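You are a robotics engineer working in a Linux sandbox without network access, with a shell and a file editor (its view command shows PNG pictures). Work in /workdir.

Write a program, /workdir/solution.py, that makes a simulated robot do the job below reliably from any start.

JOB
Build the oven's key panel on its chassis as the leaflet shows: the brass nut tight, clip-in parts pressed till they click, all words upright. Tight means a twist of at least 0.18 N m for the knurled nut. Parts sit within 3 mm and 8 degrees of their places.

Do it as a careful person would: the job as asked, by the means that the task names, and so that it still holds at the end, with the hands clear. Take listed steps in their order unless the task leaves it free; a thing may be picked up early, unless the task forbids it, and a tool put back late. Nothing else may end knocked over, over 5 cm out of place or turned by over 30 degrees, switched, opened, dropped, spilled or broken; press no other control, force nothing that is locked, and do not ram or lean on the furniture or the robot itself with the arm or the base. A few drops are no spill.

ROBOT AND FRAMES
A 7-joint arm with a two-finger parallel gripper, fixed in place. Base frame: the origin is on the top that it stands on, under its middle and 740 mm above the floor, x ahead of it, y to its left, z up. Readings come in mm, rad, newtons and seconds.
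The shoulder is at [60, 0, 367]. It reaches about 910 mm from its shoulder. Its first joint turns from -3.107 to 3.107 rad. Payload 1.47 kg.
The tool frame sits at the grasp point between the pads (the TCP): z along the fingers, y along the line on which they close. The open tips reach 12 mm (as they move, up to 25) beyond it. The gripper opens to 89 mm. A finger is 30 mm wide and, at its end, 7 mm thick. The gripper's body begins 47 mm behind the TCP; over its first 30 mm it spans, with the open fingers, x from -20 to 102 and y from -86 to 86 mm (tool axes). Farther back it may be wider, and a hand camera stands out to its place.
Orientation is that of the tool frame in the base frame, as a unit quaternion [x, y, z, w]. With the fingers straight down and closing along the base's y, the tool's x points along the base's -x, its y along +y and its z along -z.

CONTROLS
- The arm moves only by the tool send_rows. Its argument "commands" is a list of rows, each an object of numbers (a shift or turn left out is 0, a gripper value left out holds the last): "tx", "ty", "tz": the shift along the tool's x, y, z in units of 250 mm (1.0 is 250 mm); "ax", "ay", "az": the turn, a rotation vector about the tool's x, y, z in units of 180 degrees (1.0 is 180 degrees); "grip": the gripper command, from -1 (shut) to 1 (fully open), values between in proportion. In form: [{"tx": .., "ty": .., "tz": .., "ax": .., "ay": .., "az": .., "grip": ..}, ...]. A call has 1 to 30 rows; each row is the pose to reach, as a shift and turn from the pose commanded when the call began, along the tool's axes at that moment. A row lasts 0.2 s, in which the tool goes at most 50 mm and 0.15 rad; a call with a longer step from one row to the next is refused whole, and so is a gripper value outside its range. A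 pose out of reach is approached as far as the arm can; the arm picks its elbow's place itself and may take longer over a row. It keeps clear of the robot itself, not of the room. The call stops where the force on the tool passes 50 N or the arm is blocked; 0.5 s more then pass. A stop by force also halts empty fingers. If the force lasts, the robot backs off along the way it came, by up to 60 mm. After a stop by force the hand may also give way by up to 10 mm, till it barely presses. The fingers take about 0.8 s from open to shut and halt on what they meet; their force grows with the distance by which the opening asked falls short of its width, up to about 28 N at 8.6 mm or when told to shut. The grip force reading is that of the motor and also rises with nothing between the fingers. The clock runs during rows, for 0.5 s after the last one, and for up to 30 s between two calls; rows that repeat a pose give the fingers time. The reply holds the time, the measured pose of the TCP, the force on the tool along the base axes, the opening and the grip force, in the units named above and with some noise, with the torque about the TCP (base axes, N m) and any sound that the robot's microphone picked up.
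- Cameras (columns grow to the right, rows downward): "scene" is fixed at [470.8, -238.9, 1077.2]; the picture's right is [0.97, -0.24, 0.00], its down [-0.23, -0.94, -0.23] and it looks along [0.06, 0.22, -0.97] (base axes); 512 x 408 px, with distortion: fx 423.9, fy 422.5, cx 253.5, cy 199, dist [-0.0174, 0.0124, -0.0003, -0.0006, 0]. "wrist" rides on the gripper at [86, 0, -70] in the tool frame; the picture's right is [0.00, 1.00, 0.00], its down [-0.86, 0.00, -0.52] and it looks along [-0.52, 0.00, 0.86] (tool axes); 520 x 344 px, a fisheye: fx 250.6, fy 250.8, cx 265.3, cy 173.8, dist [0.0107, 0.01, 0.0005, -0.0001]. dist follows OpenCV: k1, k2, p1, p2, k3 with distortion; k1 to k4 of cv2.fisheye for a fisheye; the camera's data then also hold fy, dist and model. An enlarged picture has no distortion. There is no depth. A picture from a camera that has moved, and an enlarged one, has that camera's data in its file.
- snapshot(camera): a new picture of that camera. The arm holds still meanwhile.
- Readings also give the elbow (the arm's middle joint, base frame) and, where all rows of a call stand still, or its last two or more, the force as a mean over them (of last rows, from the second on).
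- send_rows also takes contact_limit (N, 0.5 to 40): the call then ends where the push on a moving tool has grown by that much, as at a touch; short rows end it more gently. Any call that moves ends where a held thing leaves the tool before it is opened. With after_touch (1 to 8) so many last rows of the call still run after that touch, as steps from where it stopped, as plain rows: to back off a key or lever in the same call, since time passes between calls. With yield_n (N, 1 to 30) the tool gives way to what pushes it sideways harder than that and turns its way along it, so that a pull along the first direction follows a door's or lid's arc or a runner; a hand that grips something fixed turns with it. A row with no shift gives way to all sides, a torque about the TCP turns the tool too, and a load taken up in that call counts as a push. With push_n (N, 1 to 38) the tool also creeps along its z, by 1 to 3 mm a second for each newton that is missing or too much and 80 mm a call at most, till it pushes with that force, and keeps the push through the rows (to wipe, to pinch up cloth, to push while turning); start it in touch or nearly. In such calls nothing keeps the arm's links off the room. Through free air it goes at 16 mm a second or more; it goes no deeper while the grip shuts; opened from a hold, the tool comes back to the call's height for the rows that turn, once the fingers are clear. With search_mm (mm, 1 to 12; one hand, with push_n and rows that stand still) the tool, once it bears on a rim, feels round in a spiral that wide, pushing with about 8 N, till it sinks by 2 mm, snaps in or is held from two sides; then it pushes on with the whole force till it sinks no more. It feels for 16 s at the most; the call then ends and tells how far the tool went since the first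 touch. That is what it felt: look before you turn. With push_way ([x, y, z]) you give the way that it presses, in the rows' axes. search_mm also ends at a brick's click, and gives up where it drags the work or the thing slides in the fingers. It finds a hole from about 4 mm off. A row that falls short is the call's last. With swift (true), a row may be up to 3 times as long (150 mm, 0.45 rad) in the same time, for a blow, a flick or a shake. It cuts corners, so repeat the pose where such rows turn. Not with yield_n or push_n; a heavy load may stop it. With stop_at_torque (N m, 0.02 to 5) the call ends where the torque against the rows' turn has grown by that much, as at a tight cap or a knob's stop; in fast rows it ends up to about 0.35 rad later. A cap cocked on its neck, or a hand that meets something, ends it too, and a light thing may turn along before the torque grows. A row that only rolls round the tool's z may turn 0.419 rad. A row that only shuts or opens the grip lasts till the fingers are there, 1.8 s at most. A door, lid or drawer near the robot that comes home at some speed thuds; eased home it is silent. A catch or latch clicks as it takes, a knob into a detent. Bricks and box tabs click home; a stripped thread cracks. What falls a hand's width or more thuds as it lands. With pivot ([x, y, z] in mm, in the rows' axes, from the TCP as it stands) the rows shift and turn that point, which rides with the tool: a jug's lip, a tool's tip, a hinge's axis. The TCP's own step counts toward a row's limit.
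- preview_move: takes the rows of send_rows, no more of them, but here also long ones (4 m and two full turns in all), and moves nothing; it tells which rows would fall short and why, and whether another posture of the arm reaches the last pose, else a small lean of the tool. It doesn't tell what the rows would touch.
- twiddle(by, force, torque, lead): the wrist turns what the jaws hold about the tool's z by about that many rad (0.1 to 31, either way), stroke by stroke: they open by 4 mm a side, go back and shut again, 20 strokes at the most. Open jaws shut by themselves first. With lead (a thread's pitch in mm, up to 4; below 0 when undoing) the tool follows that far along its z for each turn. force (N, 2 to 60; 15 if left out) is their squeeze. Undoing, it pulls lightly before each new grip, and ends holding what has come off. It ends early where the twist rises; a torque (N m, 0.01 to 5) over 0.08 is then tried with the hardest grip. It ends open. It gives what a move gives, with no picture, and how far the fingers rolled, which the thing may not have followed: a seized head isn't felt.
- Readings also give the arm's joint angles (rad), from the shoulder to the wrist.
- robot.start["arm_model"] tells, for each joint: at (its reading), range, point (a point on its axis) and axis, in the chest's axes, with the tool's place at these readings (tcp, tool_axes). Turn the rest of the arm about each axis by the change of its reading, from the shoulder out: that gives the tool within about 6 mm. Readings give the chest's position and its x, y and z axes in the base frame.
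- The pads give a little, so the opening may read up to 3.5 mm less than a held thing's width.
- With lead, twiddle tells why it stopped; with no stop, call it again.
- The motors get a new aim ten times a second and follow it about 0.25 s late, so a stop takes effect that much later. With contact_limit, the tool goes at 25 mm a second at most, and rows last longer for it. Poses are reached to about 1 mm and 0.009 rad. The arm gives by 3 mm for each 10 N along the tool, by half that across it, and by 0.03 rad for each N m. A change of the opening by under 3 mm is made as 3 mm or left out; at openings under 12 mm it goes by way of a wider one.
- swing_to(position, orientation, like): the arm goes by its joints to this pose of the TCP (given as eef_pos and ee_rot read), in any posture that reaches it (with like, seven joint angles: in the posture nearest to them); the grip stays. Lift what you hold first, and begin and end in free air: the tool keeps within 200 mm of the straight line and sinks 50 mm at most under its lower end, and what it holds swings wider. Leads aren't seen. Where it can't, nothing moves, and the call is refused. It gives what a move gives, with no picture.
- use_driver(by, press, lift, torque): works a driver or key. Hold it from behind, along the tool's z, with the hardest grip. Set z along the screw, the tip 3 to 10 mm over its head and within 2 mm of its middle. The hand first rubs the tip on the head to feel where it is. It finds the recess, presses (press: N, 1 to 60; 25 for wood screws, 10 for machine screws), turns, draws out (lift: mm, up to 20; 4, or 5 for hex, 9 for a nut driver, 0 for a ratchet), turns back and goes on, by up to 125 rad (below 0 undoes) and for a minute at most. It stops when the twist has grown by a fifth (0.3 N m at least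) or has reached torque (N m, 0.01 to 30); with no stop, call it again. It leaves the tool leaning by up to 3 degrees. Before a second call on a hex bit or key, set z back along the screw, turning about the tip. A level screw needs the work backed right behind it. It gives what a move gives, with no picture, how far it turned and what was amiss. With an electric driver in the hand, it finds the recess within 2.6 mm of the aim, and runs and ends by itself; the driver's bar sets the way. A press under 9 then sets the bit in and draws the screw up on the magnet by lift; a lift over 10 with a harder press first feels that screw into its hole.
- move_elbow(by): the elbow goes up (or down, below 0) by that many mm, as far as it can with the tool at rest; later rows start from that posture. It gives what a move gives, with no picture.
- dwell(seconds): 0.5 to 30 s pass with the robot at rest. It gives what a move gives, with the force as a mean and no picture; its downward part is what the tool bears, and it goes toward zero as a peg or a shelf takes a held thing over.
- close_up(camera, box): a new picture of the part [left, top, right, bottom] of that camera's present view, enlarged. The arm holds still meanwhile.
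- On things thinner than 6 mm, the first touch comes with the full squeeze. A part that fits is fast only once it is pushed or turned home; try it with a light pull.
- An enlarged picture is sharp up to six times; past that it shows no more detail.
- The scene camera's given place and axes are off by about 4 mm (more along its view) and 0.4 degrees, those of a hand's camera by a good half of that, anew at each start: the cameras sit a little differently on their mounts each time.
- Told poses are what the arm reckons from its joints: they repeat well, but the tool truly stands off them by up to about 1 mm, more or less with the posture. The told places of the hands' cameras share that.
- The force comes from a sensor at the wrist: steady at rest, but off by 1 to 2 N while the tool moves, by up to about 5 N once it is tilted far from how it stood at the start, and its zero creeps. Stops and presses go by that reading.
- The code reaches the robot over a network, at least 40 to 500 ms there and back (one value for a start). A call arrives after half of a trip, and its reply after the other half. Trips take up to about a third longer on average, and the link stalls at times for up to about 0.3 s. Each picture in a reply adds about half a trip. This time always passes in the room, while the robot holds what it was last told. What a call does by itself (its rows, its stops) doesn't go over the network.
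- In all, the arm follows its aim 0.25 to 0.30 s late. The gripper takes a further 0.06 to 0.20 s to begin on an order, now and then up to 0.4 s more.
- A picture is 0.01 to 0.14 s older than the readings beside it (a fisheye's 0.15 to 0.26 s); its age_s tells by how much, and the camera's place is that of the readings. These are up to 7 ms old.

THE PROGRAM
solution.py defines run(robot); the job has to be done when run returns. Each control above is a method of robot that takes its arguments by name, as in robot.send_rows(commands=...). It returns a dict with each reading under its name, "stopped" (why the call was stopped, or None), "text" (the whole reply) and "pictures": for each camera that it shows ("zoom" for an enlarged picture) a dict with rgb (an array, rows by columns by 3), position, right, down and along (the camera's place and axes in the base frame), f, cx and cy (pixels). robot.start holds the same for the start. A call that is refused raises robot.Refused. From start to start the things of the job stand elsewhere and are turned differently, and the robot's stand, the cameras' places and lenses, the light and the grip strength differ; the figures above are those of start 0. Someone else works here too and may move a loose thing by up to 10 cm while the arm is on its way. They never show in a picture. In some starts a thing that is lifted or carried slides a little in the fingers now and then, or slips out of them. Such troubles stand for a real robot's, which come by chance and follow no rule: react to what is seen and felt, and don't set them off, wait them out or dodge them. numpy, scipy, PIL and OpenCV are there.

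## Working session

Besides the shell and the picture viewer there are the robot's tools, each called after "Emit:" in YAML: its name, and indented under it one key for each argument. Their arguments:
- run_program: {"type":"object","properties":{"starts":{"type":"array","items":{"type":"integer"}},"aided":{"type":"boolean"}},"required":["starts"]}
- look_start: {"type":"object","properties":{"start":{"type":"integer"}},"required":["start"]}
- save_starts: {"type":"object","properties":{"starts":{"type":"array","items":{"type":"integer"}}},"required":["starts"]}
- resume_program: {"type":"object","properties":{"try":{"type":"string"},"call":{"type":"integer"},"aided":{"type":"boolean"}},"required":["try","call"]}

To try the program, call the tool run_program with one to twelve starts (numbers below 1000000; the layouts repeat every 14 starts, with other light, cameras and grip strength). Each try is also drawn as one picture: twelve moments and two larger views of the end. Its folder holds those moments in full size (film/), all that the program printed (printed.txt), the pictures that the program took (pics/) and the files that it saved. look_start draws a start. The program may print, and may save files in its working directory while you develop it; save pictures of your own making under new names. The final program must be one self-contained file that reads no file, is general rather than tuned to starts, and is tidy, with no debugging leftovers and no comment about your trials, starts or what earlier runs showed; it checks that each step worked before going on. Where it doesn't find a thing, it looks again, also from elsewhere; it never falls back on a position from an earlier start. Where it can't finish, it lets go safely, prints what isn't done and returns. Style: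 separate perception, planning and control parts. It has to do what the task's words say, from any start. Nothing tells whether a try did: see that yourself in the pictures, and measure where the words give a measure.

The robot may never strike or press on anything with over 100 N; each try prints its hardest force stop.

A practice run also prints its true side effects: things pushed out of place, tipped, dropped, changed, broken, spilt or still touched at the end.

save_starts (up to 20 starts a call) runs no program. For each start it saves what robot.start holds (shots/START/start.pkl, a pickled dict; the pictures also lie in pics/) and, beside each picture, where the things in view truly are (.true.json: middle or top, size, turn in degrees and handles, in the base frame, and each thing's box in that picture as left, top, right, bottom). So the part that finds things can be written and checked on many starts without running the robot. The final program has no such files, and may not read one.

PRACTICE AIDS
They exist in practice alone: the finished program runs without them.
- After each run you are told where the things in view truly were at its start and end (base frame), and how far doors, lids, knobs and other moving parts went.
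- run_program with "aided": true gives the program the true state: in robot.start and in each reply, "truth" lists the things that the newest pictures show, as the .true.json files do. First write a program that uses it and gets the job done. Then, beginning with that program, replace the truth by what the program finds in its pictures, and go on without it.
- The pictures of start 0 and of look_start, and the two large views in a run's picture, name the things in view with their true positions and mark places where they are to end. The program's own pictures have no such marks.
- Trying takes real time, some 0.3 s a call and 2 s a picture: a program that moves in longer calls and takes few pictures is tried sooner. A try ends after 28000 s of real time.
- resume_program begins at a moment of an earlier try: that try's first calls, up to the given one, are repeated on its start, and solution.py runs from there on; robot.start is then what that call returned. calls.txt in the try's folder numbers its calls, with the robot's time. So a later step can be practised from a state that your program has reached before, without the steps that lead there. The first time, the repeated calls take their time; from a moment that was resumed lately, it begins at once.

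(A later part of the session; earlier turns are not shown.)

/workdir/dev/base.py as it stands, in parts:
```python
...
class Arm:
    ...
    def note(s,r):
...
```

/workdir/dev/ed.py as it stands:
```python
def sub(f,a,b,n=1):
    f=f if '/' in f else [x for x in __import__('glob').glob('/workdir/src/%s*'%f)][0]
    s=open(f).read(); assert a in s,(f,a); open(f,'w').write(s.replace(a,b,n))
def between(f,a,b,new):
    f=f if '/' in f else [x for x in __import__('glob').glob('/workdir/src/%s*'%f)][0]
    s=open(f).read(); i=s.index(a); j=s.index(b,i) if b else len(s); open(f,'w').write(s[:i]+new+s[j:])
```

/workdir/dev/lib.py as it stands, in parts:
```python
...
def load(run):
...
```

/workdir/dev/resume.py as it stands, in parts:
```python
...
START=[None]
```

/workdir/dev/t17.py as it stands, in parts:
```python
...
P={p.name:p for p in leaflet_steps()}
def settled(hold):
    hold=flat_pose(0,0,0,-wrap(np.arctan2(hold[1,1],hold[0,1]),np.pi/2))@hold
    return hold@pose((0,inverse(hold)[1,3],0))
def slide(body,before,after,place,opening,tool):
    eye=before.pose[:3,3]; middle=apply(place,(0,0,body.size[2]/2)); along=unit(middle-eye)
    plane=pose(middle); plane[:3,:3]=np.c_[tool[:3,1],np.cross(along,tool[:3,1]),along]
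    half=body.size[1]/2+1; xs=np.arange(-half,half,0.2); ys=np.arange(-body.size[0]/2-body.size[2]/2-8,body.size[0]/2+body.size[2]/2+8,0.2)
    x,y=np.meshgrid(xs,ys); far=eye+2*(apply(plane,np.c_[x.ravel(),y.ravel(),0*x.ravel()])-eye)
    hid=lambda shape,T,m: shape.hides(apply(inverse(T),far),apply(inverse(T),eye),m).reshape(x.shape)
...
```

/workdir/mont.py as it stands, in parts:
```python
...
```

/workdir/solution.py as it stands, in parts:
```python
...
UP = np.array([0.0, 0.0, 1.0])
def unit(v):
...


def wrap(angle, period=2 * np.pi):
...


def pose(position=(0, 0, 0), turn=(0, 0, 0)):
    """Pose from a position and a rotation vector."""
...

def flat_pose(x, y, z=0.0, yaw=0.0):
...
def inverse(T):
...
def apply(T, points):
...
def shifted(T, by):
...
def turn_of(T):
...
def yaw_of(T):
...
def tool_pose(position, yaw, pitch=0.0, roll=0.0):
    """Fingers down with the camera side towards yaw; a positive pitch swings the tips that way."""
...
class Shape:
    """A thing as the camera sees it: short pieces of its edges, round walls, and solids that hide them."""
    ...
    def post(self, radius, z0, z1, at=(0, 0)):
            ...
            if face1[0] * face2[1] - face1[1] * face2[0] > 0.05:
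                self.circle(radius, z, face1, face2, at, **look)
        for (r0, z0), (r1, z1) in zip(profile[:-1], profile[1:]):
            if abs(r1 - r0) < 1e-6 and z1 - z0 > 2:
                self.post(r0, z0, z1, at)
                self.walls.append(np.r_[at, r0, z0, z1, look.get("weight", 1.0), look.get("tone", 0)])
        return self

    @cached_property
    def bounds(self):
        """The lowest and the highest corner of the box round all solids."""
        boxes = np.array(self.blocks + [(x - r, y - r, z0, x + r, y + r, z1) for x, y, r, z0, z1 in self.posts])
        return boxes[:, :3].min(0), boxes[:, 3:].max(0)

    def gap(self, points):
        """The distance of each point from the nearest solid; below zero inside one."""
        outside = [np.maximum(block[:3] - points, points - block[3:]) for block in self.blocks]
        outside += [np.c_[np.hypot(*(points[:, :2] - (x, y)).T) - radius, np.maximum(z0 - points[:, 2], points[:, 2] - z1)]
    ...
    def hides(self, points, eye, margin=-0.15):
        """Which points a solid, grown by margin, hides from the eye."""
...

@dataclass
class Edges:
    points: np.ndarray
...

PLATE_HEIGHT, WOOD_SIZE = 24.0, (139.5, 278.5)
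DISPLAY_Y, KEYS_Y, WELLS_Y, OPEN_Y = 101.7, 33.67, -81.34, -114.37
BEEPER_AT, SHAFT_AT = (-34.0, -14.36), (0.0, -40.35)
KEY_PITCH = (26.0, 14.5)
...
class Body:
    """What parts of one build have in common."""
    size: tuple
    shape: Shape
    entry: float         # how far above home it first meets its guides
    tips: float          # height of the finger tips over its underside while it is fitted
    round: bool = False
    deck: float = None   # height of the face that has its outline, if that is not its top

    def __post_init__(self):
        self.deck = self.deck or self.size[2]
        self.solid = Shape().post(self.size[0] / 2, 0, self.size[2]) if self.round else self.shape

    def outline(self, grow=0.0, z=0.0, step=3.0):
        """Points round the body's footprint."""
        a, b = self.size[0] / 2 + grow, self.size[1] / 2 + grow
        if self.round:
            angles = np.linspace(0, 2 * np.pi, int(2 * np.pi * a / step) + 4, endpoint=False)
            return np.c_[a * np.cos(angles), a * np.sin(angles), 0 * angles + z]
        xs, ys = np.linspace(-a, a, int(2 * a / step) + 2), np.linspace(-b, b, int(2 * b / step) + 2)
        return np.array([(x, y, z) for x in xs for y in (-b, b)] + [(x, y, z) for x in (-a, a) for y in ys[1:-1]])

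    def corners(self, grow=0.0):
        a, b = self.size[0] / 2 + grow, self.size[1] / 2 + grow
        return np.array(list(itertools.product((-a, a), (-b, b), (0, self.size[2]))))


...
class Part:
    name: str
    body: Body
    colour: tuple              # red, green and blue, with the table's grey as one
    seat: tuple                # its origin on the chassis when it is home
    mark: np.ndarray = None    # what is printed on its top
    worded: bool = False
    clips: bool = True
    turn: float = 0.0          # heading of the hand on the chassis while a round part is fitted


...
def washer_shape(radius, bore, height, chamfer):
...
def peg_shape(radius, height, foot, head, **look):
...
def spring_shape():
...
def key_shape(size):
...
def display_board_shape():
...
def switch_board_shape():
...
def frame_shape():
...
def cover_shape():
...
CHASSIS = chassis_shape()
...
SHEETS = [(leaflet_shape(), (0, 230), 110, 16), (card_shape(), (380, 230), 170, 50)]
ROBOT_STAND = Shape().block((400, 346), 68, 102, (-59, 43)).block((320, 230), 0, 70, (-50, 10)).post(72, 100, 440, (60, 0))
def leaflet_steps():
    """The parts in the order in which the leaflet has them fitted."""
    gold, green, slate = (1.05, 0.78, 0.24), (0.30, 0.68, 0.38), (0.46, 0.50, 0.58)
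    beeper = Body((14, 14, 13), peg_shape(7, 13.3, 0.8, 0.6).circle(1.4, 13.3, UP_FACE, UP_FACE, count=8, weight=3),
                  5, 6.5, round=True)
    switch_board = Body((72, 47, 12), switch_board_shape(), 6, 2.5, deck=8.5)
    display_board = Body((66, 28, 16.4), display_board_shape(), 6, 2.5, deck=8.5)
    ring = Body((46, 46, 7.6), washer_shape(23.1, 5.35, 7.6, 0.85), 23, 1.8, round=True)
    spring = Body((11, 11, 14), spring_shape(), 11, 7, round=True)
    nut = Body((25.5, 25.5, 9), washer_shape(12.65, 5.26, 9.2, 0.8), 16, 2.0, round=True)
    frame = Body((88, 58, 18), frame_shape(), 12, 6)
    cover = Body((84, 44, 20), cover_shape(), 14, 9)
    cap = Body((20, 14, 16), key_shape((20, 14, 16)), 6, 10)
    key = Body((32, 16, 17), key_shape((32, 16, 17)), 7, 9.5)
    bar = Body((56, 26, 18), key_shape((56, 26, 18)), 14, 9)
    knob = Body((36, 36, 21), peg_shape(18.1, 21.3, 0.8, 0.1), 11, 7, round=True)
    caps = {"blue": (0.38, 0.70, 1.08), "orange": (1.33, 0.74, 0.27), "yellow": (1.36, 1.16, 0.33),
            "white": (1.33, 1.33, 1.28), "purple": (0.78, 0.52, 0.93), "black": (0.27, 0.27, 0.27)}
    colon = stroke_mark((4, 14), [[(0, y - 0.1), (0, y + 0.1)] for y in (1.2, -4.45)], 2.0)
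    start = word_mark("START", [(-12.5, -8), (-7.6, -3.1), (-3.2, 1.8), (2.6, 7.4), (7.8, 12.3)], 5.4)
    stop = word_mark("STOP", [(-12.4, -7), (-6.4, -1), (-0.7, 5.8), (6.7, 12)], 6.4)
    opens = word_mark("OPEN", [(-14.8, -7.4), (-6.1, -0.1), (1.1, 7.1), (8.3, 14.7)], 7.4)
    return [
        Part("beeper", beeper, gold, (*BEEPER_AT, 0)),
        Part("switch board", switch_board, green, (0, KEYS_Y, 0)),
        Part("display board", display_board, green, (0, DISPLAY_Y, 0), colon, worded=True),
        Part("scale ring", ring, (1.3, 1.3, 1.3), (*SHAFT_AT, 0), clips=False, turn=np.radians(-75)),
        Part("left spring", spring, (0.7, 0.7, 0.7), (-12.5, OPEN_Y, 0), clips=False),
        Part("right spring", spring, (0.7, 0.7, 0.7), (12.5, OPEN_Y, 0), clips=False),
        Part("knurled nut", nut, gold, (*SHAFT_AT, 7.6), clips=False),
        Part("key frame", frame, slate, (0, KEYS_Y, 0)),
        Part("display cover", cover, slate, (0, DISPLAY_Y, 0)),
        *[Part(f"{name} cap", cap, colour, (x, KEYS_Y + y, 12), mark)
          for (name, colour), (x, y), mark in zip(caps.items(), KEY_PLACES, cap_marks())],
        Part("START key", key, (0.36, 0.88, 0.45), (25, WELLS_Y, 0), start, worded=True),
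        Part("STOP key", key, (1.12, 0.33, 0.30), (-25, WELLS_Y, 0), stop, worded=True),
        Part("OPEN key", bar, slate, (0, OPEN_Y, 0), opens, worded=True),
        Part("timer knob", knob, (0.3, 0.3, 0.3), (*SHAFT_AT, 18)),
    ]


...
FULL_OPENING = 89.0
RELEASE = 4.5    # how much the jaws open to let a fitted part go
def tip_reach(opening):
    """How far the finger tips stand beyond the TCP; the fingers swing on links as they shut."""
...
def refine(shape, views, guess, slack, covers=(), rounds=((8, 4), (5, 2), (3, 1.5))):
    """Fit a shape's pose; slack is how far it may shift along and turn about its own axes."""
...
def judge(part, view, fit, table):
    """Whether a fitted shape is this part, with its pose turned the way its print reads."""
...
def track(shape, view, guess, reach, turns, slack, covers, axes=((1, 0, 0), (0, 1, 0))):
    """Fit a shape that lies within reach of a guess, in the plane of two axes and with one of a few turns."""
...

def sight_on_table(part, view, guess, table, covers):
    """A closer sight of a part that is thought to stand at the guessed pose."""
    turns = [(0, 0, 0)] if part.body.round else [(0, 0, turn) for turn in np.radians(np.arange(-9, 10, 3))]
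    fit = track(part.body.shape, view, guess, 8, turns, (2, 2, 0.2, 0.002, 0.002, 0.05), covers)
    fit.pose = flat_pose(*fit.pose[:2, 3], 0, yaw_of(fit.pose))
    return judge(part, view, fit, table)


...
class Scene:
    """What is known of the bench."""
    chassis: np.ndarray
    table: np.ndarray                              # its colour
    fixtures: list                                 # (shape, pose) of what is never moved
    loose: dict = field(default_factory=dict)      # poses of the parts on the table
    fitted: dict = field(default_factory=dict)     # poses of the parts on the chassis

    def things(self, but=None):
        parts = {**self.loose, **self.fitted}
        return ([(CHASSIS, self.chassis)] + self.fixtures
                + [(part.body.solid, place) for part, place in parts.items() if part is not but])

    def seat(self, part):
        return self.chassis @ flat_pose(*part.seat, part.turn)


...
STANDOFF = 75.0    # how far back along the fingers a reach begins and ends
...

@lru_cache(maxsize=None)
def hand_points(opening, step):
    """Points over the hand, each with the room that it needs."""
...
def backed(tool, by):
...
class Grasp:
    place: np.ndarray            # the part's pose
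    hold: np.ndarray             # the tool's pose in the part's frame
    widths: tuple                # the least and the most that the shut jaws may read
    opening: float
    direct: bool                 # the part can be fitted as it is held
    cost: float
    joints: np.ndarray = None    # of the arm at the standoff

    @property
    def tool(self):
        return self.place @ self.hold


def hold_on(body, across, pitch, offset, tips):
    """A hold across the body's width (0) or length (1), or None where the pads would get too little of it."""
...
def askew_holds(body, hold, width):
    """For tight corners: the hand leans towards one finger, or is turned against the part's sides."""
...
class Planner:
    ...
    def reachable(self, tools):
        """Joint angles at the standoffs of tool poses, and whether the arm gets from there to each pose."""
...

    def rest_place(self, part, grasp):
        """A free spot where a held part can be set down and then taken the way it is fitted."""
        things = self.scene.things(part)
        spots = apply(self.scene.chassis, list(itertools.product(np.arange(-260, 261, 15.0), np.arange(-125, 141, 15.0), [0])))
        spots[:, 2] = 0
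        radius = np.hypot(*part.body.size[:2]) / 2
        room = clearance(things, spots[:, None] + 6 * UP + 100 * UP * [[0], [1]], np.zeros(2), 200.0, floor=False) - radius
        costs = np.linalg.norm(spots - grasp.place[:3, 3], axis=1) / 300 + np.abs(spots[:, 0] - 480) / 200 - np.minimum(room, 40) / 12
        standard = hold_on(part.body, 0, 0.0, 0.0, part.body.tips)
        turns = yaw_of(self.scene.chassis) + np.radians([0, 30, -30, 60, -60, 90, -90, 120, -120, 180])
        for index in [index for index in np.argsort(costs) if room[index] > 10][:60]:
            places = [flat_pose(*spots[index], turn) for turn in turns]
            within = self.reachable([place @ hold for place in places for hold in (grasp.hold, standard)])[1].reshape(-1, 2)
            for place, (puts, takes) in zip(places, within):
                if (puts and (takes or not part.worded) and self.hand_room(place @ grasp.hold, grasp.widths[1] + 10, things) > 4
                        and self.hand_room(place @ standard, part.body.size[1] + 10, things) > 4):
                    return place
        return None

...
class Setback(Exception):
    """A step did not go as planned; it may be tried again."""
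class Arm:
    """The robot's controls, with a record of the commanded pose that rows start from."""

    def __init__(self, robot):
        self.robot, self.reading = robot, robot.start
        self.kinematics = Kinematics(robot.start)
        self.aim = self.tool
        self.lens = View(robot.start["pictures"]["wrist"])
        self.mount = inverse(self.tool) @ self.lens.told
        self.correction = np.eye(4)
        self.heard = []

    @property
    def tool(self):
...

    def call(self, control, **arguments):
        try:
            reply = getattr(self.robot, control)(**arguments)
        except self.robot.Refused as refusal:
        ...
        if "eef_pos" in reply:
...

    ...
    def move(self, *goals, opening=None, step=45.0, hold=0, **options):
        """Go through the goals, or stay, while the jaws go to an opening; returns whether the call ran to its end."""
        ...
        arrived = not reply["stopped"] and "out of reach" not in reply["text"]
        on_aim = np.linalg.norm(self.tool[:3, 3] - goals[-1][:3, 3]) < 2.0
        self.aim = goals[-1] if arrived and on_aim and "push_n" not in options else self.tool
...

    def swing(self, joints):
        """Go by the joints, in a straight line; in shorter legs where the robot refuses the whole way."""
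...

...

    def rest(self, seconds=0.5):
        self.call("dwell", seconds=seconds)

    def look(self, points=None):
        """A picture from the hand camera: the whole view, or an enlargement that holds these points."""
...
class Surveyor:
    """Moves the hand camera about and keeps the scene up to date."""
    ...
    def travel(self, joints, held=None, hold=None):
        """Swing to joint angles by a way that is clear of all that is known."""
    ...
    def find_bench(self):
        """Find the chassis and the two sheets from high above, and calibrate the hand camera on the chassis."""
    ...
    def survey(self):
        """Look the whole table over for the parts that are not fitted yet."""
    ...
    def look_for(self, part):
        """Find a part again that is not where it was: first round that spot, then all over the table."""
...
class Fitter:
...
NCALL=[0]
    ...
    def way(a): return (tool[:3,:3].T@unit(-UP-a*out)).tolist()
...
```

```bash
cd /workdir; cp -r src /workdir/dev/src_014; python3 - <<'E'
exec(open('dev/ed.py').read())
# ---- geometry
sub('10','''    @cached_property
    def bounds(self):''','''    def add(self, other, at):
        """Take in another shape, shifted to a place."""
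        x, y, z = at
        self.pieces += [np.r_[piece[:3] + at, piece[3:]] for piece in other.pieces]
        self.walls += [wall + (x, y, 0, z, z, 0, 0) for wall in other.walls]
        self.blocks += [block + (x, y, z, x, y, z) for block in other.blocks]
        self.posts += [post + (x, y, 0, z, z) for post in other.posts]
        return self

    @cached_property
    def bounds(self):''')
# ---- product
between('20','    entry: float ','    def __post_init__','''    entry: float         # how far above home it can first meet something
    guided: float        # how far above home it is safely within its guides
    tips: float          # height of the finger tips over its underside while it is fitted
    round: bool = False
    deck: float = None   # height of the face that has its outline, if that is not its top
    prod: tuple = None   # height and heading of the shut finger tips where they press on it

''')
sub('20','''        self.deck = self.deck or self.size[2]
''','''        self.deck = self.deck or self.size[2]
        self.prod = self.prod or (self.size[2], -np.pi / 2)
''')
sub('20','''    clips: bool = True
''','''    joint: str = "clip"        # or "thread", or "rest" for a part that only lies on its place
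''')
between('20','                  5, 6.5, round=True)','    caps = {','''                  5, 3.3, 6.5, round=True)
    switch_board = Body((72, 47, 12), switch_board_shape(), 6, 4.3, 2.5, deck=8.5, prod=(8.5, 0.0))
    display_board = Body((66, 28, 16.4), display_board_shape(), 6, 4.3, 2.5, deck=8.5)
    ring = Body((46, 46, 7.6), washer_shape(23.1, 5.35, 7.6, 0.85), 23, 1.5, 1.8, round=True)
    spring = Body((11, 11, 14), spring_shape(), 11, 1.5, 7, round=True)
    nut = Body((25.5, 25.5, 9), washer_shape(12.65, 5.26, 9.2, 0.8), 16, 8.5, 2.0, round=True)
    frame = Body((88, 58, 18), frame_shape(), 12, 4.3, 6)
    cover = Body((84, 44, 20), cover_shape(), 14, 4.3, 9)
    cap = Body((20, 14, 16), key_shape((20, 14, 16)), 6, 4.9, 10)
    key = Body((32, 16, 17), key_shape((32, 16, 17)), 7, 5.4, 9.5)
    bar = Body((56, 26, 18), key_shape((56, 26, 18)), 14, 4.3, 9)
    knob = Body((36, 36, 21), peg_shape(18.1, 21.3, 0.8, 0.1), 18, 5.5, 8, round=True)
''')
sub('20','(*SHAFT_AT, 0), clips=False,','(*SHAFT_AT, 0), joint="rest",')
sub('20','OPEN_Y, 0), clips=False)','OPEN_Y, 0), joint="rest")',2)
sub('20','(*SHAFT_AT, 7.6), clips=False)','(*SHAFT_AT, 7.6), joint="thread")')
sub('20','(*SHAFT_AT, 18)),','(*SHAFT_AT, 9.5)),')
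sub('20','PLATE_HEIGHT, WOOD_SIZE = 24.0, (139.5, 278.5)\n','PLATE_HEIGHT, WOOD_SIZE = 24.0, (139.5, 278.5)\nTHREAD_PITCH, NUT_TORQUE = 1.0, 0.25    # mm, and N m with a margin over the 0.18 asked for\n')
# ---- perception
between('36','def sight_on_table','@dataclass\nclass Scene','''def sight_standing(part, view, guess, table, covers):
    """A closer sight of a part that is thought to stand upright at the guessed pose."""
    turns = [(0, 0, 0)] if part.body.round else [(0, 0, turn) for turn in np.radians(np.arange(-9, 10, 3))]
    fit = track(part.body.shape, view, guess, 8, turns, (2, 2, 0.2, 0.002, 0.002, 0.05), covers)
    fit.pose = flat_pose(*fit.pose[:2, 3], guess[2, 3], yaw_of(fit.pose))
    return judge(part, view, fit, table)


def has_slid(body, place, before, after, hand):
    """Whether a held body has moved in the fingers between two views of the hand camera.

    The body's place and the hand, a (shape, pose) pair, are those of the first view.
    """
    eye, middle, across = before.pose[:3, 3], apply(place, (0, 0, body.size[2] / 2)), hand[1][:3, 1]
    plane, along = pose(middle), unit(middle - eye)
    plane[:3, :3] = np.c_[across, np.cross(along, across), along]
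    xs, ys = (np.arange(-half, half, 0.2) for half in (body.size[1] / 2 + 1, (body.size[0] + body.size[2]) / 2 + 8))
    beyond = 2 * apply(plane, [(x, y, 0) for y in ys for x in xs]) - eye
    covered = lambda shape, T, margin: shape.hides(apply(inverse(T), beyond), apply(inverse(T), eye), margin)
    rows, columns = np.nonzero((covered(body.solid, place, 0.5) & ~covered(*hand, 0.8)).reshape(len(ys), len(xs)))
    steps = []
    for view in (before, after):
        flat = view.flat(view.pose @ inverse(before.pose) @ plane, xs, ys, view.shade)[0]
        slope = np.linalg.norm(ndimage.gaussian_filter(flat, (1.2, 2.5, 0), order=(1, 0, 0)), axis=2)
        steps.append(slope / (slope + 0.08))
    shifts = np.arange(-40, 41)
    likeness = np.array([np.corrcoef(steps[0][rows, columns], steps[1][np.clip(rows + by, 0, len(ys) - 1), columns])[0, 1]
                         for by in shifts])
    return likeness[np.abs(shifts) <= 2].max() < max(likeness.max() - 0.08, 0.12)


''')
between('36','    fitted: dict','    def seat(','''    fitted: list = field(default_factory=list)     # the parts on the chassis

    def things(self, but=None):
        parts = {**self.loose, **{part: self.seat(part) for part in self.fitted}}
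        return ([(CHASSIS, self.chassis)] + self.fixtures
                + [(part.body.solid, place) for part, place in parts.items() if part is not but])

    def assembly(self):
        """The chassis and the parts on it as one shape."""
        shape = Shape().add(CHASSIS, (0, 0, 0))
        for part in self.fitted:
            shape.add(part.body.shape, part.seat)
        return shape

''')
# ---- planning
sub('52','''    joints: np.ndarray = None    # of the arm at the standoff
''','''    joints: np.ndarray = None    # of the arm at the standoff
''')
sub('52','''@lru_cache(maxsize=None)
def holds_for''','''def settled(hold):
    """A hold as it is once the pads have turned the part square to them and centred it."""
    hold = flat_pose(0, 0, 0, -wrap(np.arctan2(hold[1, 1], hold[0, 1]), np.pi / 2)) @ hold
    return hold @ pose((0, inverse(hold)[1, 3] + 4 * hold[2, 1], 0))


@lru_cache(maxsize=None)
def holds_for''')
sub('52','''    def rest_place(self, part, grasp):
        """A free spot where a held part can be set down and then taken the way it is fitted."""
        things = self.scene.things(part)
''','''    def rest_place(self, part, grasp, taken=()):
        """A free spot where a held part can be set down and then taken the way it is fitted."""
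        things = self.scene.things(part) + [(Shape().post(45, 0, 21), place) for place in taken]
''')
# ---- arm
between('70','''    @property
    def force(self):''','    def call(','''    @property
    def force(self):
        return np.array(self.reading["wrist_force"]) - self.tare

''')
sub('70','''        self.heard = []
''','''        self.tare = np.zeros(3)
        self.heard = []
''')
sub('70','''    """The robot's controls, with a record of the commanded pose that rows start from."""
''','''    """The robot's controls, with a record of the commanded pose that rows start from."""

    # How far the tool gives for each newton, along the axes outward from the robot, sideways and up.
    GIVE = np.array([[0.64, 0, 0.28], [0, 0.6, 0], [0.28, 0, 0.53]])
''')
between('70','''        on_aim = np''','    def swing(','''        self.aim = goals[-1] if arrived else self.tool
        return arrived

    def feel(self, goal):
        """Go slowly towards a pose; returns whether the tool touched something on the way."""
        self.tare = np.array(self.reading["wrist_force"])
        return not self.move(goal, step=2.0, contact_limit=4)

    def press(self, force):
        """Bear straight down on what the tool touches with about this force, and with none sideways."""
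        x, y = self.tool[:2, 3] - self.kinematics.points[0, :2]
        axes = flat_pose(0, 0, 0, np.arctan2(y, x))[:3, :3]
        self.move(shifted(self.aim, axes @ self.GIVE @ axes.T @ (self.force - force * UP)), step=1.6, hold=1)

''')
sub('70','''    def rest(self, seconds=0.5):
        self.call("dwell", seconds=seconds)
''','''    def rest(self):
        self.call("dwell", seconds=0.5)
''')
E
cat > src/74_fit.py <<'E'


class Fitter:
    """Takes the parts one by one and fits them."""

    NEAR = 27.0     # how far short of a grasp the hand stops for a look
    HOVER = 9.0     # how far above its guides a part is held for a look
    TRIES = 5
    # Where a part is tried, in mm from its place, while it stands on the rim of its guides.
    SIDESTEPS = ((0, 0), (1.3, 0), (-1.3, 0), (0, 1.1), (0, -1.1), (2.6, 0), (-2.6, 0))

    def __init__(self, arm, surveyor):
        self.arm, self.surveyor, self.scene, self.planner = arm, surveyor, surveyor.scene, surveyor.planner
        self.grasp = None        # of the part in the hand
        self.as_taken = None     # a view of that part, its place and the hand as the jaws shut

    def fit(self, part):
        """Bring a part home, starting over after a setback."""
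        for _ in range(self.TRIES):
            try:
                self.take(part)
                if not self.grasp.direct:
                    self.set_down(part)
                    self.take(part)
                if not self.grasp.direct:
                    raise Setback("it is not held the way it is fitted")
                self.insert(part, self.line_up(part))
                return
            except Setback as setback:
                print(f"{part.name}: {setback}")
                self.recover(part)
        raise Setback("it could not be fitted")

    def recover(self, part):
        """Draw the hand back and free it."""
        arm = self.arm
        arm.move(shifted(arm.aim, max(130 - arm.tool[2, 3], 5) * UP), step=15)
        if self.holds():
            self.set_down(part)
        elif self.grasp:
            self.scene.loose[part], self.grasp = flat_pose(*arm.tool[:2, 3]), None
            self.surveyor.look_for(part)

    def holds(self):
        return self.grasp is not None and self.grasp.widths[0] - 4 < self.arm.opening < self.grasp.widths[1] + 1.5

    def carry(self, part, tool):
        """Take the held part to the standoff of a tool pose."""
        if self.holds():
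            self.surveyor.travel(self.planner.reachable([tool])[0][0], part, self.grasp.hold)
        if not self.holds():
            raise Setback("it slipped out of the fingers")

    def sight(self, part):
        """A close look at a loose part; where it turns out to be its twin, that is noted and None returned."""
        scene, guess = self.scene, self.scene.loose[part]
        view = self.arm.look(apply(guess, part.body.corners(14)))
        covers = scene.things(part) + self.arm.hand
        sighting = sight_standing(part, view, guess, scene.table, covers)
        return sighting if sighting.quality > 0.3 else None

    def take(self, part):
        """Pick a part up."""
        arm, scene, barred = self.arm, self.scene, []
        for _ in range(8):
            if part not in scene.loose:
                self.surveyor.look_for(part)
            planned = self.planner.grasp(part, arm.joints, barred)
            if planned is None:
                raise Setback("no way to take it was found")
            if planned.opening < arm.opening - 3:
                arm.move(opening=planned.opening)
            self.surveyor.travel(planned.joints)
            arm.move(backed(planned.tool, self.NEAR), opening=planned.opening, hold=2)
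            sighting, grasp = self.sight(part), None
            if sighting:
                scene.loose[part] = sighting.pose
                grasp = self.planner.grasp(part, arm.joints, barred)
            if grasp and np.linalg.norm(turn_of(inverse(planned.tool) @ grasp.tool)) < 0.3:
                if self.close_on(part, grasp):
                    return
                barred.append(grasp.tool)
                sighting = None
            arm.move(backed(planned.tool, self.NEAR), backed(planned.tool, STANDOFF), step=25)
            if not sighting:
                self.surveyor.look_for(part)
        raise Setback("it could not be taken")

    def close_on(self, part, grasp):
        """Go the last stretch to a grasp, shut the jaws and lift; returns whether the part is in them."""
        arm = self.arm
        if not arm.move(backed(grasp.tool, self.NEAR - 2), grasp.tool, opening=grasp.opening, step=5, contact_limit=5):
            return False
        arm.move(opening=0)
        self.grasp = grasp
        if not self.holds():
            self.grasp = None
            arm.move(opening=grasp.opening)
            return False
        del self.scene.loose[part]
        grasp.hold = settled(inverse(grasp.place) @ arm.tool)
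        if grasp.direct:
            place = arm.tool @ inverse(grasp.hold)
            self.as_taken = (place, arm.look(apply(place, part.body.corners(8))), arm.hand[0])
        arm.move(shifted(arm.aim, 15 * UP), shifted(backed(arm.aim, STANDOFF - 10), 15 * UP), step=25)
        return True

    def set_down(self, part):
        """Put the held part on a free spot of the table."""
        arm, grasp, taken = self.arm, self.grasp, []
        for _ in range(4):
            place = self.planner.rest_place(part, grasp, taken)
            if place is None:
                break
            tool = place @ grasp.hold
            self.carry(part, tool)
            arm.move(shifted(tool, 28 * UP))
            arm.feel(shifted(tool, -8 * UP))
            if not self.holds():
                raise Setback("it slipped out of the fingers")
            if arm.tool[2, 3] - tool[2, 3] < 6.5:
                arm.move(opening=min(grasp.widths[1] + 9, FULL_OPENING))
                self.scene.loose[part], self.grasp = place, None
                arm.move(backed(arm.aim, STANDOFF))
                return
            taken.append(place)
            arm.move(backed(tool, STANDOFF))
        raise Setback("no free spot was found to set it down")

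    def line_up(self, part):
        """Hold a part over its place, see that it sits in the fingers as it did, and return where its home is."""
        arm, scene, seat, hold = self.arm, self.scene, self.scene.seat(part), self.grasp.hold
        self.carry(part, seat @ hold)
        arm.move(shifted(seat, (part.body.entry + self.HOVER) * UP) @ hold, hold=1)
        if not self.holds():
            raise Setback("it slipped out of the fingers")
        held = arm.tool @ inverse(hold)
        view = arm.look(np.r_[apply(held, part.body.corners(8)), apply(seat, part.body.corners(22))])
        place, before, hand = self.as_taken
        if has_slid(part.body, place, before, view, hand):
            raise Setback("it slid in the fingers")
        fit = refine(scene.assembly(), [view], scene.chassis, (0.7, 0.7, 0.1, 0.001, 0.001, 0.001), [(part.body.solid, held)] + arm.hand)
        return shifted(seat, np.clip(0.7 * (fit.pose @ inverse(scene.chassis) @ seat - seat)[:3, 3], -0.7, 0.7) * (1, 1, 0))

    def height(self, home):
        """How far the held part is above its home, if it has not slid."""
        return (self.arm.tool @ inverse(self.grasp.hold))[2, 3] - home[2, 3]

    def enter(self, part, home):
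        """Lower the held part into its guides with a light push."""
        arm, body = self.arm, part.body
        for x, y in self.SIDESTEPS:
            tool = home @ flat_pose(x, y) @ self.grasp.hold
            arm.move(shifted(tool, (body.entry + 4) * UP), step=5)
            arm.feel(shifted(tool, -3 * UP))
            for _ in range(8):
                before = self.height(home)
                if not self.holds():
                    raise Setback("it slipped out of the fingers")
                arm.press(7)
                if self.height(home) < body.guided:
                    return
                if before - self.height(home) < 0.5:
                    break
            arm.press(0)
        raise Setback("it did not go into its guides")

    def click(self, forces):
        """Press harder step by step; returns whether the clip was heard."""
        for force in forces:
            if "snap" not in self.arm.heard:
                self.arm.press(force)
        return "snap" in self.arm.heard

    def let_go(self, home):
        arm, width = self.arm, self.grasp.widths[0]
        arm.press(1)
        arm.move(opening=width + RELEASE)
        tool, self.grasp = home @ self.grasp.hold, None
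        arm.move(shifted(arm.aim, 10 * UP), shifted(tool, 45 * UP), step=15, hold=1)

    def prod(self, part, home):
        """Press a part that stands in its guides with the shut finger tips; returns whether it is home."""
        arm, (height, turn) = self.arm, part.body.prod
        tool = self.scene.chassis @ flat_pose(*part.seat) @ tool_pose((0, 0, height + tip_reach(0)), turn)
        arm.move(shifted(tool, 45 * UP), shifted(tool, 16 * UP), opening=0, step=12)
        arm.feel(shifted(tool, -4 * UP))
        clicked = self.click((15, 27, 38, 38))
        level = arm.tool[2, 3] - tool[2, 3]
        arm.press(1)
        arm.move(shifted(tool, 45 * UP), step=15)
        if clicked or abs(level + 1.5) < 1.2:
            return
        self.scene.loose[part] = shifted(home, (level + 1.5) * UP)
        raise Setback("it did not click")

    def screw(self, part, home):
        """Run the nut down its thread and tighten it."""
        arm, tool, height = self.arm, home @ self.grasp.hold, self.height(home)
        arm.press(2)
        for _ in range(6):
            reply = arm.call("twiddle", by=19.0, force=15, torque=NUT_TORQUE, lead=THREAD_PITCH)
            arm.aim = arm.tool
            height -= THREAD_PITCH * reply["fingers rolled"] / (2 * np.pi)
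            if reply["stopped"]:
                break
            arm.move(tool_pose(tool[:3, 3] + (max(height, 0) + 0.5) * UP, yaw_of(arm.tool)))
        self.grasp = None
        arm.move(shifted(arm.aim, 45 * UP), step=15, hold=1)

    def insert(self, part, home):
        arm = self.arm
        arm.heard.clear()
        self.enter(part, home)
        if part.joint == "thread":
            self.screw(part, home)
        else:
            clicked = part.joint == "rest" or self.click((14, 19, 23, 23))
            self.let_go(home)
            if not clicked:
                self.prod(part, home)
        self.confirm(part)
        arm.move(shifted(arm.aim, 30 * UP))

    def confirm(self, part):
        """See that a part that was let go is on its place."""
        scene, seat = self.scene, self.scene.seat(part)
        view = self.arm.look(apply(seat, part.body.corners(16)))
        fit = refine(part.body.shape, [view], seat, (0.7, 0.7, 0.3, 0.005, 0.005, 0.01), scene.things(part) + self.arm.hand)
        scene.fitted.append(part)


def build(arm, surveyor, parts):
    fitter = Fitter(arm, surveyor)
    for part in parts:
        if part not in surveyor.scene.fitted:
            fitter.fit(part)


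def run(robot):
    arm, parts = Arm(robot), leaflet_steps()
    surveyor = Surveyor(arm, parts)
    try:
        surveyor.find_bench()
        surveyor.survey()
        build(arm, surveyor, parts)
    except Setback as setback:
        print(f"Stopped: {setback}")
    arm.move(shifted(arm.aim, max(200 - arm.tool[2, 3], 5) * UP))
    left = [part.name for part in parts if not surveyor.scene or part not in surveyor.scene.fitted]
    print("Not done: " + ", ".join(left) if left else "The key panel is built.")
E
cat > dev/hooks.py <<'E'

# ---- dev hooks ----
import pickle,time,sys,functools
np.set_printoptions(precision=2,suppress=True,linewidth=200)
_tr=open('trace.txt','w')
def say(*a): print(*a,file=_tr,flush=True)
_print=print
def print(*a,**k):
    _print(*a,**k)
    if 'file' not in k: say('!!',*a)
LOG=[]; VERB=[True]; NCALL=[0]; START=[None]; CUR={}
_SKIP=('time','eef_pos','ee_rot','wrist_force','ft_torque','opening','grasp_force','joint angles','elbow','chest position','chest axes',"joints allow a turn about the tool's z of",'mean force','truth')
def _where():
    f=sys._getframe(2); names=[]; part=None
    while f:
        n=f.f_code.co_name
        if n not in('call','_logged','move','look','w','<module>','run','build','fit','_run') and f.f_globals is globals():
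            names.append(n)
            if part is None and isinstance(f.f_locals.get('part'),Part) and n not in('<listcomp>',): part=f.f_locals['part']
        f=f.f_back
    return '/'.join(names[:2][::-1]),part
_call=Arm.call
def _logged(self,control,**a):
    NCALL[0]+=1; tag,part=_where()
    try: r=_call(self,control,**a)
    except Setback as e:
        say('%3d REFUSED %s %s'%(NCALL[0],tag,e)); raise
    if r.get('pictures'):
        p=list(r['pictures'].values())[0]
        LOG.append(dict(n=NCALL[0],pic=p,tool=self.tool,o=self.opening,truth=r.get('truth'),corr=self.correction.copy(),tag=tag+' '+(part.name if part else '')))
        if 'scene' in CUR and CUR['scene']: s=CUR['scene']; LOG[-1].update(chassis=s.chassis,loose={p.name:T for p,T in s.loose.items()},fitted=[p.name for p in s.fitted],table=s.table,fix=[T for _,T in s.fixtures])
        say('%3d %s #%d %s'%(NCALL[0],control,len(LOG)-1,LOG[-1]['tag']))
    elif 'eef_pos' in r:
        extra=[l[:200] for l in r['text'].split('\n') if l.split(':')[0] not in _SKIP and 'changed by as much as was asked' not in l]
        say('%3d %-9s %s t=%.1f p=%s F=%s T=%s o=%.1f g=%.0f %s%s'%(NCALL[0],control,tag,r['time'],r['eef_pos'],r['wrist_force'],r['ft_torque'],r['opening'],r['grasp_force'],'STOP ' if r['stopped'] else '',extra or ''))
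    return r
Arm.call=_logged
def after(owner,name,note):
    f=getattr(owner,name) if owner else globals()[name]
    @functools.wraps(f)
    def w(*a,**k):
        r=f(*a,**k); note(r,*a); return r
    setattr(owner,name,w) if owner else globals().__setitem__(name,w)
def before(owner,name,note):
    f=getattr(owner,name)
    @functools.wraps(f)
    def w(*a,**k):
        note(*a); return f(*a,**k)
    setattr(owner,name,w)
def _caller(): 
    f=sys._getframe(3)
    return f.f_code.co_name,f.f_locals
after(None,'sight_standing',lambda r,part,view,guess,*a: say('  sight',part.name,'q %.2f'%r.quality,r.legible,r.pose[:2,3]-guess[:2,3],'%.1f'%np.degrees(wrap(yaw_of(r.pose)-yaw_of(guess))),'at',r.pose[:3,3]))
after(None,'has_slid',lambda r,*a: r and say('  SLID'))
def _refined(r,shape,views,guess,*a):
    name,loc=_caller()
    if name=='line_up': say('  base %.2f %.2f'%(r.score,r.seen),(r.pose@inverse(guess)@loc['seat']-loc['seat'])[:3,3])
    if name in('confirm','is_home'): say('  done %.2f %.2f'%(r.score,r.seen),(r.pose-guess)[:3,3],np.degrees(turn_of(inverse(guess)@r.pose)))
after(None,'refine',_refined)
before(Fitter,'close_on',lambda f,part,g: say('grasp',part.name,'direct',g.direct,'cost %.1f'%g.cost,'open',g.opening,g.joints))
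def _pressed(r,arm,force=None):
    f=CUR.get('fitter')
    if f and f.grasp and 'part' in CUR: say('  >> %s'%('press %d'%force if np.ndim(force)==0 else 'touch'),(arm.tool@inverse(f.grasp.hold))[:3,3]-f.scene.seat(CUR['part'])[:3,3],arm.force,arm.heard)
after(Arm,'press',_pressed); after(Arm,'feel',_pressed)
def _fit(f,part):
    CUR.update(fitter=f,part=part); s=f.scene; k=len(s.fitted)
    pickle.dump(dict(chassis=s.chassis,table=s.table,fix=[T for _,T in s.fixtures],loose={p.name:T for p,T in s.loose.items()},fitted=[p.name for p in s.fitted],corr=f.arm.correction,start=START[0],n=NCALL[0]),open('state%d.pkl'%k,'wb')); say('== state',k,part.name,'call',NCALL[0])
before(Fitter,'fit',_fit)
def _bench(r,sv): CUR['scene']=sv.scene; say('corr',sv.arm.correction[:3,3],np.degrees(turn_of(sv.arm.correction)),'chassis',sv.scene.chassis[:3,3],np.degrees(turn_of(sv.scene.chassis)))
after(Surveyor,'find_bench',_bench)
after(Surveyor,'survey',lambda r,sv,*a: say('survey: missing',[p.name for p in sv.parts if p not in sv.scene.loose and p not in sv.scene.fitted]))
after(Surveyor,'look_for',lambda r,sv,part,*a: say('look_for',part.name,sv.scene.loose[part][:3,3]))
def dump():
    for e in LOG:
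        p=e['pic']
        if 'rgb' in p: e['pic']=dict({k:v for k,v in p.items() if k!='rgb'},png=cv2.imencode('.png',np.asarray(p['rgb']))[1])
    pickle.dump(LOG,open('log.pkl','wb'))
def restore(robot,path):
    parts=leaflet_steps(); P={p.name:p for p in parts}
    d=pickle.load(open(path,'rb')); now=robot.start; robot.start=d['start']; START[0]=d['start']; arm=Arm(robot); arm.reading=now; arm.aim=arm.tool; arm.correction=d['corr']; NCALL[0]=d['n']
    sv=Surveyor(arm,parts); sv.scene=Scene(d['chassis'],d['table'],list(zip([ROBOT_STAND]+[s[0] for s in SHEETS],d['fix'])),{P[k]:T for k,T in d['loose'].items()},[P[k] for k in d['fitted']]); sv.planner=Planner(arm.kinematics,sv.scene); CUR['scene']=sv.scene
    return arm,sv,P
_run=run
def run(robot):
    START[0]=dict(robot.start)
    try: experiment(robot) if 'experiment' in globals() else _run(robot)
    finally: dump()
E
cat > mk.sh <<'E'
#!/bin/bash
# mk.sh            -> clean solution.py
# mk.sh hooks      -> with tracing
# mk.sh EXPERIMENT -> with tracing and dev/EXPERIMENT.py (defines experiment(robot))
cd /workdir
if [ -z "$1" ]; then cat src/*.py > solution.py
elif [ "$1" = hooks ]; then cat src/*.py dev/hooks.py > solution.py
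else cat src/*.py dev/hooks.py dev/$1.py > solution.py; fi
python3 -m py_compile solution.py
E
cat > tr.sh <<'E'
#!/bin/bash
grep -v -E '^ *[0-9]+ (swing_to|send_rows|dwell|close_up|snapshot).*[0-9a-zA-Z] *$' /workdir/runs/$1/trace.txt | cut -c1-${2:-200}
E
chmod +x tr.sh
cat > dev/e10.py <<'E'
def experiment(robot):
    arm,parts=Arm(robot),leaflet_steps(); P={p.name:p for p in parts}
    sv=Surveyor(arm,parts); sv.find_bench(); sv.survey()
    build(arm,sv,[P[n] for n in ('scale ring','knurled nut','timer knob')])
    arm.move(shifted(arm.aim,60*UP)); arm.look()
E
./mk.sh e10; python3 - <<'E'
exec(open('/workdir/dev/lib.py').read())
h=hold_on(leaflet_steps()[1].body,0,0,0,2.5); print(h); print(settled(flat_pose(0,0.5,0,0.02)@h))
for a in askew_holds(leaflet_steps()[1].body,h,47): print(np.round(a[0][:3,3],1),np.round(settled(a[0])[:3,3],1),np.round(apply(inverse(settled(a[0])),(0,0,4)),2))
E
```

```text
[[ 1.    0.    0.    0.  ]
 [ 0.   -1.   -0.    0.  ]
 [ 0.    0.   -1.   25.55]
 [ 0.    0.    0.    1.  ]]
[[ 1.   -0.   -0.    0.01]
 [-0.   -1.   -0.    0.  ]
 [ 0.    0.   -1.   25.55]
 [ 0.    0.    0.    1.  ]]
[ 0.   0.  25.6] [-0.   0.  25.6] [ 0.    0.   21.55]
[ 0.   0.  25.6] [-0.   0.  25.6] [-0.    0.   21.55]
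[ 0.   0.  25.6] [-0.   0.  25.6] [-0.    0.   21.55]
[ 0.   0.  25.6] [-0.   0.  25.6] [ 0.    0.   21.55]
[ 0.  -2.8 29.6] [ 0.  -3.1 29.5] [ 0.    0.   25.72]
[ 0.7 -2.7 30.2] [ 0.  -3.2 30.1] [-0.   0.  26.3]
[-0.7 -2.7 30.2] [ 0.  -3.2 30.1] [ 0.   0.  26.3]
[ 1.4 -2.4 31.1] [ 0.  -3.3 31. ] [ 0.   -0.   27.21]
[-1.4 -2.4 31.1] [ 0.  -3.3 31. ] [-0.   -0.   27.21]
[ 0.   2.8 29.6] [ 0.   3.1 29.5] [ 0.   -0.   25.72]
[-0.7  2.7 30.2] [-0.   3.2 30.1] [ 0.   0.  26.3]
[ 0.7  2.7 30.2] [-0.   3.2 30.1] [-0.   0.  26.3]
[-1.4  2.4 31.1] [-0.   3.3 31. ] [ 0.   -0.   27.21]
[ 1.4  2.4 31.1] [-0.   3.3 31. ] [ 0.   -0.   27.21]
```

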